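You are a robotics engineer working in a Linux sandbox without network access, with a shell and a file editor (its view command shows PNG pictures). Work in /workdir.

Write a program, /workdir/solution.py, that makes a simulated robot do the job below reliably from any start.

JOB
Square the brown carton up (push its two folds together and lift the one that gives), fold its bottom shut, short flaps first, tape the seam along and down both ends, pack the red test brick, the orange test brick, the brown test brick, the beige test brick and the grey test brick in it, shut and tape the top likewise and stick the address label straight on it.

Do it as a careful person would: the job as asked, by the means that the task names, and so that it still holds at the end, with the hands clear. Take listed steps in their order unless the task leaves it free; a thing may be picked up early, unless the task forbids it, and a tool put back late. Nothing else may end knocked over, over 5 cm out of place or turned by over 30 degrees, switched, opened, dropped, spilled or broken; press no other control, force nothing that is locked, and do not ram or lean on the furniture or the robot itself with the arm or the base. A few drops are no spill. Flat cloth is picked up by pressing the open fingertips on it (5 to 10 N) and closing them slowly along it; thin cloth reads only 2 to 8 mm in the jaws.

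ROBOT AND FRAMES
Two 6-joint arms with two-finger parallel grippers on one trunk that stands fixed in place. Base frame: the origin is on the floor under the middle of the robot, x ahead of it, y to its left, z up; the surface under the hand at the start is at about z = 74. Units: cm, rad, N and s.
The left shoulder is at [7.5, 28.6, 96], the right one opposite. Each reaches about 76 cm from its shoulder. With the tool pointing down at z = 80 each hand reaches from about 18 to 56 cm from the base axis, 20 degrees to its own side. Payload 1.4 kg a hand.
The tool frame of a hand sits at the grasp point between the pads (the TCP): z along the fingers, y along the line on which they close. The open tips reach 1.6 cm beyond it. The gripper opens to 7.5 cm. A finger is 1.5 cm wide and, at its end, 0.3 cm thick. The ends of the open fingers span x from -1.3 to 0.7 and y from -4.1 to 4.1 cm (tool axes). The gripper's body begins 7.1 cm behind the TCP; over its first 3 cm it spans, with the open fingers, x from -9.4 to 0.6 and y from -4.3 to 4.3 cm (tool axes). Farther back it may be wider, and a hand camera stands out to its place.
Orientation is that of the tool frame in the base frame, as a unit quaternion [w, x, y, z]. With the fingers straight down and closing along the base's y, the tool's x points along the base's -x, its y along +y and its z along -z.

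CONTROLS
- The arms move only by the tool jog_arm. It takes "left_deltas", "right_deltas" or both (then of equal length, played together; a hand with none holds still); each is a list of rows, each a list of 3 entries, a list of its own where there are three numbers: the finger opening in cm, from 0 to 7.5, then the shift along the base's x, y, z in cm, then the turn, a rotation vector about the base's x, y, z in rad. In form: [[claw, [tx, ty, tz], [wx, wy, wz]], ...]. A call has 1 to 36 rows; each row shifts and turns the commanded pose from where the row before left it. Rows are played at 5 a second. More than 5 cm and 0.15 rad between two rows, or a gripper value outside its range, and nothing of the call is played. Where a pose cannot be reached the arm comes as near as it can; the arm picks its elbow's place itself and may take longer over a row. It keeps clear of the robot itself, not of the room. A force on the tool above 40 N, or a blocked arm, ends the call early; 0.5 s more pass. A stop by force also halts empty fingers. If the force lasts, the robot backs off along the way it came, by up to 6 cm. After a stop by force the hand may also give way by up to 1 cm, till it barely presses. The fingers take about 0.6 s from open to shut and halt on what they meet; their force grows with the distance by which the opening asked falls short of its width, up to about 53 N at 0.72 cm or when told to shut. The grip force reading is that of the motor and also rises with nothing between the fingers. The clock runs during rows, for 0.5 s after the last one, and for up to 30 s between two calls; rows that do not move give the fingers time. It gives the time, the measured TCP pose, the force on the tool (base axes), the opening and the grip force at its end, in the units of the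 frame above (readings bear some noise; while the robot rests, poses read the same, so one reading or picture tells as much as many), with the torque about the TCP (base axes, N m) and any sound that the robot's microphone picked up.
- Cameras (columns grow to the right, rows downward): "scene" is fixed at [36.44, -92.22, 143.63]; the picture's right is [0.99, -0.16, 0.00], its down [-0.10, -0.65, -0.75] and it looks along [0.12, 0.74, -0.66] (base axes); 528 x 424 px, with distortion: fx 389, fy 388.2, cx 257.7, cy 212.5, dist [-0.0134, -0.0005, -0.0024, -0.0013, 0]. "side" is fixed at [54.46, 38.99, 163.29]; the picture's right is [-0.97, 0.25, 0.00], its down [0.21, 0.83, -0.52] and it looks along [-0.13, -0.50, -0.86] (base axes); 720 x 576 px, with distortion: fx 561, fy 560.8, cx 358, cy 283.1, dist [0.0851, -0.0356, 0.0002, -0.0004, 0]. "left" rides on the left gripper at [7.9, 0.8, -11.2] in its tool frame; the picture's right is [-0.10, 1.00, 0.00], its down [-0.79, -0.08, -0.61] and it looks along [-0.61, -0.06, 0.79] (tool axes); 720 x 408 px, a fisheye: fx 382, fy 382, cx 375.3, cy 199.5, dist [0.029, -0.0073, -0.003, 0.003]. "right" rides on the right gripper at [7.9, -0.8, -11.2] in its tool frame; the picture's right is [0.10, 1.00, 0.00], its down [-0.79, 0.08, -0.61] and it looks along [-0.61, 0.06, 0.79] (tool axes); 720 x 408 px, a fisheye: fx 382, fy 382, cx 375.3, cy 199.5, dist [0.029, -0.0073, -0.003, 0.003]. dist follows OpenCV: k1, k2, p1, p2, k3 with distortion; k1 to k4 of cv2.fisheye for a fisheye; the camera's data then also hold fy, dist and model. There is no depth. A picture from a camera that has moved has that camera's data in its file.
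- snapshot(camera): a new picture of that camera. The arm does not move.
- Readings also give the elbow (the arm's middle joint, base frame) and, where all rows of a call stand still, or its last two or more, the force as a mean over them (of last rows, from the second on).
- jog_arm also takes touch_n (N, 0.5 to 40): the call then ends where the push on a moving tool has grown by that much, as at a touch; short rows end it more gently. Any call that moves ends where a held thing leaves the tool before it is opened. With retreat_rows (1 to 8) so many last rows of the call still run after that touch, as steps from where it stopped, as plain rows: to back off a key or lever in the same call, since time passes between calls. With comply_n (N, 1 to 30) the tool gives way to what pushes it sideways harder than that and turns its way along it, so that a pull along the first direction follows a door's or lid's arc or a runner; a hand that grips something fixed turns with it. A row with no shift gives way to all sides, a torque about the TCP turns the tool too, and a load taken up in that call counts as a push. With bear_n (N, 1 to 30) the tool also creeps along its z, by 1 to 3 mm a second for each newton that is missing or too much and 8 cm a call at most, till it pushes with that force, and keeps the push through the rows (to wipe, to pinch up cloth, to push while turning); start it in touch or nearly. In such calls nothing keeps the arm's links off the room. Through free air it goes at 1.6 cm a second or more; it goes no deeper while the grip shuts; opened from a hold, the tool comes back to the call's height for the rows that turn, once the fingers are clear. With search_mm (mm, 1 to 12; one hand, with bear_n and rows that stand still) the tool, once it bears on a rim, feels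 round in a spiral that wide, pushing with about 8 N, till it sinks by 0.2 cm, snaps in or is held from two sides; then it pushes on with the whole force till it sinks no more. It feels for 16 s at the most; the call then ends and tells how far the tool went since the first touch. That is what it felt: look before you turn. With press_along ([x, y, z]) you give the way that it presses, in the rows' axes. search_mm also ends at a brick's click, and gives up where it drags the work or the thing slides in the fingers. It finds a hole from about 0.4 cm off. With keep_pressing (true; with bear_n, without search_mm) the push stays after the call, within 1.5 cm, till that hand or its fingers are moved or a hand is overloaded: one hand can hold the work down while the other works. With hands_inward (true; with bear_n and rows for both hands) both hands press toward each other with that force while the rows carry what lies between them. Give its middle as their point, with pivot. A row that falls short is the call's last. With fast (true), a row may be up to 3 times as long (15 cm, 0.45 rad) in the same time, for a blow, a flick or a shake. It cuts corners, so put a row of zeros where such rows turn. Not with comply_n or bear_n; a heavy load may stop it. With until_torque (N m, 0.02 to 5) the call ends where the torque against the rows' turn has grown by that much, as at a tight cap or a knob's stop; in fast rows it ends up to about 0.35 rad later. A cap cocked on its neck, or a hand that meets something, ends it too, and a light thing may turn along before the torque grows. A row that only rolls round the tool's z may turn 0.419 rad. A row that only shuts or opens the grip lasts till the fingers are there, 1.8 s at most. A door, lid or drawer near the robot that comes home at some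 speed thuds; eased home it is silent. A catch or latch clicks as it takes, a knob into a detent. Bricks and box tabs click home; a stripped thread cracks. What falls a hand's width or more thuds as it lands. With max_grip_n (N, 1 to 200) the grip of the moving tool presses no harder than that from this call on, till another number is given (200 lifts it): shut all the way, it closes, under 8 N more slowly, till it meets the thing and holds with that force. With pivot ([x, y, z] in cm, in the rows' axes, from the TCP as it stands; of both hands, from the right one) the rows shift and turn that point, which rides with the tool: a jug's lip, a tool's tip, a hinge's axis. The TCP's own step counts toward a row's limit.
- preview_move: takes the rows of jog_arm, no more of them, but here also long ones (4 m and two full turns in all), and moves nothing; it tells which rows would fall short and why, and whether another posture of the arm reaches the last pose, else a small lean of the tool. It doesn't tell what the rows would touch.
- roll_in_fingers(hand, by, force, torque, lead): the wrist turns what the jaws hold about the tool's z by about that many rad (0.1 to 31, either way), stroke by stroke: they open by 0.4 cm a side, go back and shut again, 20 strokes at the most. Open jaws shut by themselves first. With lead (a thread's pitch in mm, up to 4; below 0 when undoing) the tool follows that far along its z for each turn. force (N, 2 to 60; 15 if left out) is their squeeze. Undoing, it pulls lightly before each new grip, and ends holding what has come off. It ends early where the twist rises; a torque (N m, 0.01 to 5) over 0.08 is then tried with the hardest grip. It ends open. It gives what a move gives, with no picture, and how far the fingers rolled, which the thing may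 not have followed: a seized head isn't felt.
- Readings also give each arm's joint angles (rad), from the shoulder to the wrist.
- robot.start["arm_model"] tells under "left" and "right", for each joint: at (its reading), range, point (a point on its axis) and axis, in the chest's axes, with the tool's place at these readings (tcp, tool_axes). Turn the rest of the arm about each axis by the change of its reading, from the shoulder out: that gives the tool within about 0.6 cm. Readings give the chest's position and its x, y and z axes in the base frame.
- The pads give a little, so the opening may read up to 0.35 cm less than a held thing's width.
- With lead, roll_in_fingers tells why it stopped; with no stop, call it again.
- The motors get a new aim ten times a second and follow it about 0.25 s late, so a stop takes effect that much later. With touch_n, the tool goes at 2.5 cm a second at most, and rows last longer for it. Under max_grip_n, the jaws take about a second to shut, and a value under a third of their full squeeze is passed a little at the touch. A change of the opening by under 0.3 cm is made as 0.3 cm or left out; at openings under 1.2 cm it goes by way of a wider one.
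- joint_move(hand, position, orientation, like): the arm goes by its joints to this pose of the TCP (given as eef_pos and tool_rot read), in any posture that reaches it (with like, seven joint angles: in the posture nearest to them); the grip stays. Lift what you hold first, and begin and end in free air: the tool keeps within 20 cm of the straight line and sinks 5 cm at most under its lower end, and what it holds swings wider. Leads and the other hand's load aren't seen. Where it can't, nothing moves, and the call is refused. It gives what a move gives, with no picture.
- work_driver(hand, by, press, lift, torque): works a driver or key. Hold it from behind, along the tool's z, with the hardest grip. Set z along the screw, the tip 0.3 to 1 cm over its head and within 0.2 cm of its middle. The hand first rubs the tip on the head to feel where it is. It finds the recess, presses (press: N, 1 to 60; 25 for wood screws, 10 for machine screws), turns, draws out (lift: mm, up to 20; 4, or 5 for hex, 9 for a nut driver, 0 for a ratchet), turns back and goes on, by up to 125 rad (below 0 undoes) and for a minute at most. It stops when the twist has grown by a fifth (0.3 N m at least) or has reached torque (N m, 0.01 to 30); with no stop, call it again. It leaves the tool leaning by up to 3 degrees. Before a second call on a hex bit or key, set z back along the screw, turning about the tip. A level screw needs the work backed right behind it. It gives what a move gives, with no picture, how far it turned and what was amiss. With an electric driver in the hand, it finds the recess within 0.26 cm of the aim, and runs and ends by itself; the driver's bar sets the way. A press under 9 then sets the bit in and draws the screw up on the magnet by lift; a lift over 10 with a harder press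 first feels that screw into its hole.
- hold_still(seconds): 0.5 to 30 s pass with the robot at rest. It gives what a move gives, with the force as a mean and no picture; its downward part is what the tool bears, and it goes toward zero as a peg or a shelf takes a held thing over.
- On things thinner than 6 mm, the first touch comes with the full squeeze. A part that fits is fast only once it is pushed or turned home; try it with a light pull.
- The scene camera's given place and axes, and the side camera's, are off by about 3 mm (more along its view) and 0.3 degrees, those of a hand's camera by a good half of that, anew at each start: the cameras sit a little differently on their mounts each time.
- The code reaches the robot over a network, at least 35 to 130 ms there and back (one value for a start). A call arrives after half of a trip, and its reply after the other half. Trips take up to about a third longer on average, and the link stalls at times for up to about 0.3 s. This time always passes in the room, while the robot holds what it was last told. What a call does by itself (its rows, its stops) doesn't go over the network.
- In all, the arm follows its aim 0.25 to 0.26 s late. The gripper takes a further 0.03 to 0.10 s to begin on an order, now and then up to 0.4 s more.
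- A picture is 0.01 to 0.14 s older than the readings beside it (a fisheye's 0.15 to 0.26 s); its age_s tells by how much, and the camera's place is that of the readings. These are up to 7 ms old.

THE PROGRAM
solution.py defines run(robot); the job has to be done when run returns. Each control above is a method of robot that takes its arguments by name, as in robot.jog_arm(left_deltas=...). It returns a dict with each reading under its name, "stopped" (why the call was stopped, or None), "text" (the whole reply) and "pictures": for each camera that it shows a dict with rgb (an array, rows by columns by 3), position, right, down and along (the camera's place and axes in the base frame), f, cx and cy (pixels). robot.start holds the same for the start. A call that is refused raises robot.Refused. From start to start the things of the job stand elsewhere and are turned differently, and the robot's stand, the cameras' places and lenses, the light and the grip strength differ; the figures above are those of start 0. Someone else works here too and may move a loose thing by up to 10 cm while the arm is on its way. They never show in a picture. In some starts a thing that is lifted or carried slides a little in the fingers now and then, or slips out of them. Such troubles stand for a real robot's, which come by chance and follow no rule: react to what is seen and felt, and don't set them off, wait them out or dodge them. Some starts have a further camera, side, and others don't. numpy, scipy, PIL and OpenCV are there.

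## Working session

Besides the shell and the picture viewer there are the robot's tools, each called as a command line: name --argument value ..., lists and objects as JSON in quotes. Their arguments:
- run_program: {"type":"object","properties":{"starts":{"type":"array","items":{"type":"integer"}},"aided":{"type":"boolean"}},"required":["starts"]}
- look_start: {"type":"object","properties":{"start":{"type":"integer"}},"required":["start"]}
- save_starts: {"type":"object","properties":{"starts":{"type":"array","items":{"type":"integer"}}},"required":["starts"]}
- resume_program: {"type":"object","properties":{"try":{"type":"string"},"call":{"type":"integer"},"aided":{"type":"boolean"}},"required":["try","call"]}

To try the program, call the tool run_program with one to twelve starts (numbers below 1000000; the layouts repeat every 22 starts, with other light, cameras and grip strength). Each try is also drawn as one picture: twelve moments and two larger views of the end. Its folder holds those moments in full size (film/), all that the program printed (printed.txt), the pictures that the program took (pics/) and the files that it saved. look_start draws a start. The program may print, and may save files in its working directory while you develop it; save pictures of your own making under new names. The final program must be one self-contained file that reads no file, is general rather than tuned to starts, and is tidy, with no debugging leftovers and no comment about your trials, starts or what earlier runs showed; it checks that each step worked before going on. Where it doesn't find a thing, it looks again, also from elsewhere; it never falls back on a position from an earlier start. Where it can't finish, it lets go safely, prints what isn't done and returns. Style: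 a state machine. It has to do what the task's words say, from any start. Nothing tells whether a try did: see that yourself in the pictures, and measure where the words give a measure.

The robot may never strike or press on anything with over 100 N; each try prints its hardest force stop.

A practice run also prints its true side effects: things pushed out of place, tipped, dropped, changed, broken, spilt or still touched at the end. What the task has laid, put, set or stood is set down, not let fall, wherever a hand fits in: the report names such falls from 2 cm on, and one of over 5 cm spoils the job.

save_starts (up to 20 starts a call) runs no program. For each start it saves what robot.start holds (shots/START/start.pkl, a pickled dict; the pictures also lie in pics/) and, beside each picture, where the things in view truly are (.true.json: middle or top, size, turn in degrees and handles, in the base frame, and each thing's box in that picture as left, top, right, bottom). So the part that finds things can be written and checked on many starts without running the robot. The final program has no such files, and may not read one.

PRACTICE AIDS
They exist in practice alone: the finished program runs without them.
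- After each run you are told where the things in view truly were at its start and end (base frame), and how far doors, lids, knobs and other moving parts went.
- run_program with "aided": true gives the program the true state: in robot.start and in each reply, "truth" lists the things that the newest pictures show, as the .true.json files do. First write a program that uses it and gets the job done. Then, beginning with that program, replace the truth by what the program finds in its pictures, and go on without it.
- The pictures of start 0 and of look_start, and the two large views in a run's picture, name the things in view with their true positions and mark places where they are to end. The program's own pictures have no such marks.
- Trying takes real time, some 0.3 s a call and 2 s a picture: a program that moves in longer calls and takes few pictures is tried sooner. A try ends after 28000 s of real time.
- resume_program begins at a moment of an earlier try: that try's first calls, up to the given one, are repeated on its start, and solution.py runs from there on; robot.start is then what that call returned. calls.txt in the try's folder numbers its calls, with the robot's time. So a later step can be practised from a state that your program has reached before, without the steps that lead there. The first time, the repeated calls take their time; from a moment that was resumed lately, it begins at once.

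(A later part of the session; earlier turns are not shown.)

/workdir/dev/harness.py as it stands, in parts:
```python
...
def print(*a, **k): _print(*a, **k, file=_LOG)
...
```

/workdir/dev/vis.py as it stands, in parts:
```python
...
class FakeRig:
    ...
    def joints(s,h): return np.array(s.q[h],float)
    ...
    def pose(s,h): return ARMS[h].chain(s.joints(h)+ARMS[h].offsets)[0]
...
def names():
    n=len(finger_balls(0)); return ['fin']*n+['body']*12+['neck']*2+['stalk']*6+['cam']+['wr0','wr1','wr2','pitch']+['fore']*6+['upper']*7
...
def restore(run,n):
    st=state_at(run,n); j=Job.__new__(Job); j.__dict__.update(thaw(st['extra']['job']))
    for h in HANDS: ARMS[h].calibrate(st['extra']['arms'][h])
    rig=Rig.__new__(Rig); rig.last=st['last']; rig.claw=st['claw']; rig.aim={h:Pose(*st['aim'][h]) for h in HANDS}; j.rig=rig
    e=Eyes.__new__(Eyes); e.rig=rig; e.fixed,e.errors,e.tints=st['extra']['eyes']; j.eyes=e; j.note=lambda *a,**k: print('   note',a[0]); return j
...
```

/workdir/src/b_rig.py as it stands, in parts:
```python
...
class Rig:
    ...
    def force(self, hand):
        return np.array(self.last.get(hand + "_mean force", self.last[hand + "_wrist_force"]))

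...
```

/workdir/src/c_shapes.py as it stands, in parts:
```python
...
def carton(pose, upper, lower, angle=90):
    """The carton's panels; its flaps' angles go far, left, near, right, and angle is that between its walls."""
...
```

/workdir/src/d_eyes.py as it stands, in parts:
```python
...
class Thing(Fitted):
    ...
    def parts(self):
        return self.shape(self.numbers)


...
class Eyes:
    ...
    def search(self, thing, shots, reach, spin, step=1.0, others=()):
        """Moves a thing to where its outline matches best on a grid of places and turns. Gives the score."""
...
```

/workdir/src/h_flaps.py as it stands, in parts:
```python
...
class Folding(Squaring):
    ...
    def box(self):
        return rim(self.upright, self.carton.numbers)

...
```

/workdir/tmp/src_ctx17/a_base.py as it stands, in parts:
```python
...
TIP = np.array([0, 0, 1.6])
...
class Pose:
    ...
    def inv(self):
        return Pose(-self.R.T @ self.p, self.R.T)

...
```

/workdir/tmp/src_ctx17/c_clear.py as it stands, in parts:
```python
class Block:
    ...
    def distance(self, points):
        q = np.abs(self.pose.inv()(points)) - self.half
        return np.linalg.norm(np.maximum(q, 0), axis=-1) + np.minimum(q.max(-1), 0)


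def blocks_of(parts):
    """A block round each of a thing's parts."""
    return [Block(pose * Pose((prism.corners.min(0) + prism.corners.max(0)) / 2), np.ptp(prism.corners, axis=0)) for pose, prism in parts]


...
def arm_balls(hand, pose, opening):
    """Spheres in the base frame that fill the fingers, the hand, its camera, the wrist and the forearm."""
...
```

```bash
cd /workdir && sed -n '608,624p' runs/077_start280/calls.txt; grep -n "efus" runs/077_start280/log.txt | head; python3 dev/sheet.py runs/077_start280/pics/{658_scene,659_right,660_left,667_left}.png runs/077_start280/film/11_1411s.png -c 3 -w 700; grep -n "^#\(619\|620\)" runs/077_start280/log.txt; cat > tmp/t82.py <<'E'
exec(open('/workdir/dev/vis.py').read())
np.set_printoptions(precision=1,suppress=True)
import sys
for run in ('077_start280','077_start264','077_start272','077_start265'):
    L=open(f'/workdir/runs/{run}/log.txt').read()
    n=int(re.search(r'TRUE #(\d+) bridged',L)[1])
    for k in range(n-4,n+1):
        j=restore(run,k); P=j.box.inv()*j.rig.pose('right')
        fl=blocks_of(j.carton.parts()); b=arm_balls('right',j.rig.pose('right'),0); N=names()
        d=np.array([x.distance(b[:,:3])-b[:,3] for x in fl])
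        print(run,k,'tip',P(TIP),'q',j.rig.joints('right'),'F',j.rig.force('right'),[(i,N[d[i].argmin()],round(d[i].min(),1)) for i in range(len(fl)) if d[i].min()<1.5], j.carton.numbers)
E
python3 tmp/t82.py; cat src/c_shapes.py | sed -n '60,165p'
```

```text
608 1350.2 s snapshot
609 1350.3 s snapshot
610 1354.6 s jog_arm
611 1358.0 s jog_arm
612 1359.0 s jog_arm
613 1359.1 s snapshot
614 1359.3 s snapshot
615 1359.4 s snapshot
616 1361.8 s jog_arm
617 1363.2 s jog_arm
618 1369.4 s jog_arm
619 1371.4 s jog_arm
620 1373.4 s jog_arm
621 1374.2 s jog_arm
622 1374.3 s snapshot
623 1378.1 s jog_arm
624 1379.0 s jog_arm
624:#619 t1371 jog r p[ 41.1 -22.8  96.2] F[-4. -1. 27.] w0.00 stops so far: 2, the hardest at 40 N
625:#620 t1373 jog r p[ 39.8 -22.1  97.4] F[-4.  3.  4.] w0.00 stops so far: 3, the hardest at 47 N // stopped in row 7 (right hand): the force on the tool passed its limit at 47 N (the readings are from after the stop); the commanded pose is now the measured one
077_start280 617 tip [-13.   -2.9   7.8] q [-24.6  -2.5 123.4  43.   47.5 -56.2] F [-1.9  2.5 -1. ] [] [ 45.5 -25.1  30.9  92.8  -0.2  78.6   0.3  66.4]
077_start280 618 tip [-3.8  6.4 10.7] q [-11.1  33.4  82.2  84.4  47.5  50.9] F [-0.1 -0.5  1.7] [] [ 45.5 -25.1  30.9  92.8  -0.2  78.6   0.3  66.4]
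077_start280 619 tip [-3.9  6.4  9.3] q [-10.6  43.2  72.7  94.9  48.4  48.4] F [-3.9 -0.7 27.2] [(7, 'body', np.float64(0.4))] [ 45.5 -25.1  30.9  92.8  -0.2  78.6   0.3  66.4]
077_start280 620 tip [-4.6  7.9 10.5] q [-10.8  37.9  80.5  92.8  46.1  54.2] F [-4.1  2.8  3.9] [(7, 'fin', np.float64(0.3))] [ 45.5 -25.1  30.9  92.8  -0.2  78.6   0.3  66.4]
077_start280 621 tip [-4.2  7.6 10.2] q [-10.8  37.9  80.3  91.2  46.   54. ] F [-5.1  1.4  0.4] [(7, 'fin', np.float64(0.2))] [ 45.5 -25.1  30.9  92.8  -0.2  78.6   0.3  66.4]
077_start264 468 tip [-13.1  -3.2   8.2] q [-24.4  -9.4 127.3  39.8  50.4 -63.4] F [ 2.6 -3.3  0.6] [] [ 45.4 -25.2  31.7  92.4  -0.6  82.    0.4  80.2]
077_start264 469 tip [-9.   3.1 12.4] q [-15.8   9.2 102.2  65.   50.8  -2.4] F [-3.2  0.6 -0.4] [] [ 45.4 -25.2  31.7  92.4  -0.6  82.    0.4  80.2]
077_start264 470 tip [-3.5  6.3 10.7] q [-7.6 34.1 81.1 85.2 52.8 41.5] F [-8.8  1.3 -1.3] [] [ 45.4 -25.2  31.7  92.4  -0.6  82.    0.4  80.2]
077_start264 471 tip [-3.3  6.   2.3] q [-6.7 48.8 78.8 80.9 54.6 36.5] F [-4.5  0.7  2.2] [(4, 'fin', np.float64(0.4)), (7, 'body', np.float64(0.1)), (10, 'fin', np.float64(-0.1))] [ 45.4 -25.2  31.7  92.4  -0.6  82.    0.4  80.2]
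077_start264 472 tip [-3.5  5.8 -1.9] q [-6.5 52.9 80.4 74.4 56.3 36.3] F [-0.   0.   4.8] [(4, 'fin', np.float64(-0.5)), (6, 'body', np.float64(0.7)), (7, 'body', np.float64(0.2)), (10, 'body', np.float64(-1.5))] [ 45.4 -25.2  31.7  92.4  -0.6  82.    0.4  80.2]
077_start272 476 tip [-13.1  -3.    8. ] q [-26.7  -8.9 127.6  39.   48.5 -58.4] F [-0.2  1.6  0.8] [] [ 46.5 -24.8  30.5  92.4  -0.1  95.4  -0.6  59.2]
077_start272 477 tip [-13.1  -3.    8. ] q [-26.7  -8.8 127.6  39.   48.5 -58.4] F [-0.8  1.4  0.9] [] [ 46.5 -24.8  30.5  92.4  -0.1  95.4  -0.6  59.2]
077_start272 478 tip [-3.8  6.3 10.2] q [-10.4  34.   83.4  82.9  50.7  45.8] F [-4.   1.4 -0.5] [] [ 46.5 -24.8  30.5  92.4  -0.1  95.4  -0.6  59.2]
077_start272 479 tip [-3.4  6.1  2.1] q [-9.4 48.4 80.6 78.5 52.2 41.6] F [-5.9  1.2  2.5] [(7, 'body', np.float64(0.0)), (10, 'body', np.float64(-1.6))] [ 46.5 -24.8  30.5  92.4  -0.1  95.4  -0.6  59.2]
077_start272 480 tip [-3.6  5.8 -2. ] q [-9.2 52.6 81.9 72.3 53.9 41.6] F [-1.1  0.1  4.9] [(4, 'fin', np.float64(-0.4)), (6, 'body', np.float64(0.4)), (7, 'body', np.float64(0.0)), (10, 'neck', np.float64(-2.3))] [ 46.5 -24.8  30.5  92.4  -0.1  95.4  -0.6  59.2]
077_start265 462 tip [-13.2  -2.9   7.7] q [-24.7  -6.6 126.7  38.6  48.5 -59. ] F [-2.3  3.5 -1.6] [] [ 45.4 -24.9  32.2  93.1  -1.1  82.   -0.4  67.2]
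077_start265 463 tip [-13.2  -3.    7.7] q [-24.8  -6.6 126.7  38.7  48.5 -59. ] F [-3.   3.5 -1.4] [] [ 45.4 -24.9  32.2  93.1  -1.1  82.   -0.4  67.2]
077_start265 464 tip [-3.8  6.3 10.6] q [-8.8 34.5 81.7 83.4 50.9 46.3] F [ 0.2 -0.8  2. ] [] [ 45.4 -24.9  32.2  93.1  -1.1  82.   -0.4  67.2]
077_start265 465 tip [-3.5  6.2  2. ] q [-7.3 50.  78.1 79.9 52.8 41.6] F [-11.6   2.3   1. ] [(4, 'fin', np.float64(0.2)), (7, 'body', np.float64(-0.0)), (10, 'fin', np.float64(-1.5))] [ 45.4 -24.9  32.2  93.1  -1.1  82.   -0.4  67.2]
077_start265 466 tip [-3.7  5.6 -2.9] q [-7.3 54.5 79.7 72.  55.6 41.4] F [-0.6  0.2  3.6] [(4, 'fin', np.float64(0.2)), (6, 'body', np.float64(0.3)), (7, 'body', np.float64(-0.1)), (10, 'neck', np.float64(-1.8))] [ 45.4 -24.9  32.2  93.1  -1.1  82.   -0.4  67.2]

    def hit(self, eye, points):
        """At what fraction of the way from the eye to each point the ray enters; infinite where it misses."""
        rates = (points - eye) @ self.normals.T
        at = (self.offsets - self.normals @ eye) / np.where(np.abs(rates) < 1e-9, 1e-9, rates)
        enter, leave = np.where(rates < 0, at, 0).max(1), np.where(rates < 0, np.inf, at).min(1)
        return np.where(enter < leave, enter, np.inf)


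def slab(xs, ys, zs, colour, spacing=0.8):
    return Prism([(xs[0], ys[0]), (xs[1], ys[0]), (xs[1], ys[1]), (xs[0], ys[1])], *zs, colour, spacing)


def disc(x, y, radius, zs, colour, sides=24):
    angles = np.linspace(0, 2 * np.pi, sides, endpoint=False)
    return Prism(np.c_[x + radius * np.cos(angles), y + radius * np.sin(angles)], *zs, colour, 1.5)


# The carton's frame lies in the middle of its upper opening: x across the seam and away from the robot, y along it.
LENGTH, WIDTH, WALL, FLAP, BOARD = 24.7, 17.7, 10.1, 8.6, 0.35
SHORT, LONG = 12.2, 8.7  # from the middle to the hinges of the short and the long flaps
SKIN = (-BOARD / 2, BOARD / 2)
WALLS = (slab(SKIN, (-12.2, 12.2), (-WALL, 0), "card", 1.0), slab(SKIN, (-8.7, 8.7), (0.3 - WALL, -0.3), "card", 1.0))
FLAPS = (slab(SKIN, (-11.9, 11.9), (0, FLAP), "card", 1.0), slab(SKIN, (-8.2, 8.2), (0, FLAP), "card", 1.0))
SPREAD, SHUT = (0, 0, 0, 0), (90, 90, 90, 90)


def carton(pose, upper, lower, angle=90):
    """The carton's panels; its flaps' angles go far, left, near, right, and angle is that between its walls."""
    across = 17 * (turn(Z, angle) @ -Y)
    near_left, near_right = vec(-8.5, 12, 0), vec(-8.5, -12, 0)
    corners = (near_right + across, near_left + across, near_left, near_right)
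    parts = []
    for i in range(4):
        a, b = corners[i], corners[(i + 1) % 4]
        out = unit(np.cross(b - a, Z))
        wall = pose * Pose((a + b) / 2 + BOARD / 2 * out, frame(Z, out))
        sunk = BOARD * (i % 2)
        parts += [(wall, WALLS[i % 2]), (wall * Pose(-sunk * Z, turn(Y, -upper[i])), FLAPS[i % 2]),
                  (wall * Pose((sunk - WALL) * Z, turn(Y, 180 + lower[i])), FLAPS[i % 2])]
    return parts


LYING = Pose((-WALL / 2, 0, WIDTH / 2), turn(Y, -90))  # the carton's frame above the middle of the wall it lies on

BRICK = vec(9.0, 4.2, 3.2)
BRICK_COLOURS = ("red", "orange", "brown", "beige", "grey")
BRICK_BODIES = {c: slab(*np.outer(BRICK, (-0.5, 0.5)), c, 0.6) for c in BRICK_COLOURS}
BRICK_HOLES = [disc(x, 0, 0.7, (1.58, 1.62), "hole", 10) for x in (-2.6, 0, 2.6)]
STANCES = {"flat": np.eye(3), "on its side": turn(X, 90), "on end": turn(Y, 90)}


def brick(pose, colour):
    return [(pose, part) for part in (BRICK_BODIES[colour], *BRICK_HOLES)]


# The gun's frame lies in its roller: x from the handle towards the roller, y towards the roll.
ROLLER, ROLL, BALANCE = 1.2, vec(-10.45, 5.9, 0), vec(-12, 5, 0)
HANDLE = [(a * x, a * y) for a in (1, -1) for x, y in ((1.05, -1.3), (1.05, 1.3), (0.75, 1.6), (-0.75, 1.6))]
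GUN = [(Pose((0, 3.2, 0), frame(X, Y)), Prism(HANDLE, -29.2, -16.6, "plastic")),
       (Pose(ROLL), disc(0, 0, 5.33, (-2.4, 2.5), "tape")), (Pose(ROLL), disc(0, 0, 3.6, (2.5, 2.55), "plastic")),
       (Pose(), disc(0, 0, ROLLER, (2.5, 2.6), "hole", 12))]

LABEL = slab((-5.7, 5.7), (-3.8, 3.8), (-0.02, 0.02), "white")
LABEL_HEIGHT, FEEDER = 7.5, vec(11.8, 12, 7.5)


def gun_lying(x, y, yaw):
    """The gun on its side with the middle of its roll at a place on the table."""
    return level((x, y, TABLE + 2.9), yaw) * Pose(-ROLL)


def on_table(numbers, height=0.0):
    return level((*numbers[:2], TABLE + height), numbers[2])


def flat_shape(numbers):
    return carton(on_table(numbers) * LYING, SPREAD, SPREAD, 2)


def tube_shape(numbers):
    """The carton lying with both ends open; the fourth number is the angle between its walls."""
    return carton(on_table(numbers) * LYING, SPREAD, SPREAD, numbers[3])


def rim(taped, numbers):
    """The frame of the standing carton, which rests on its taped bottom or else on the edges of its open flaps."""
    return on_table(numbers, WALL + (BOARD if taped else FLAP))


def standing_shape(taped, numbers):
    """After the place and the angle between the walls come the angles of the upper flaps."""
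    return carton(rim(taped, numbers) * Pose((0, 8.5 * math.cos(math.radians(numbers[3])), 0)), numbers[4:], SHUT if taped else SPREAD, numbers[3])


def brick_shape(colour, numbers, stance="flat"):
    R = STANCES[stance]
    return brick(on_table(numbers, np.abs(R[2]) @ BRICK / 2) * Pose(R=R), colour)[:None if stance == "flat" else 1]


def gun_shape(numbers):
    return [(gun_lying(*numbers) * pose, part) for pose, part in GUN]


def label_shape(numbers):
    return [(on_table(numbers, LABEL_HEIGHT), LABEL)]
```

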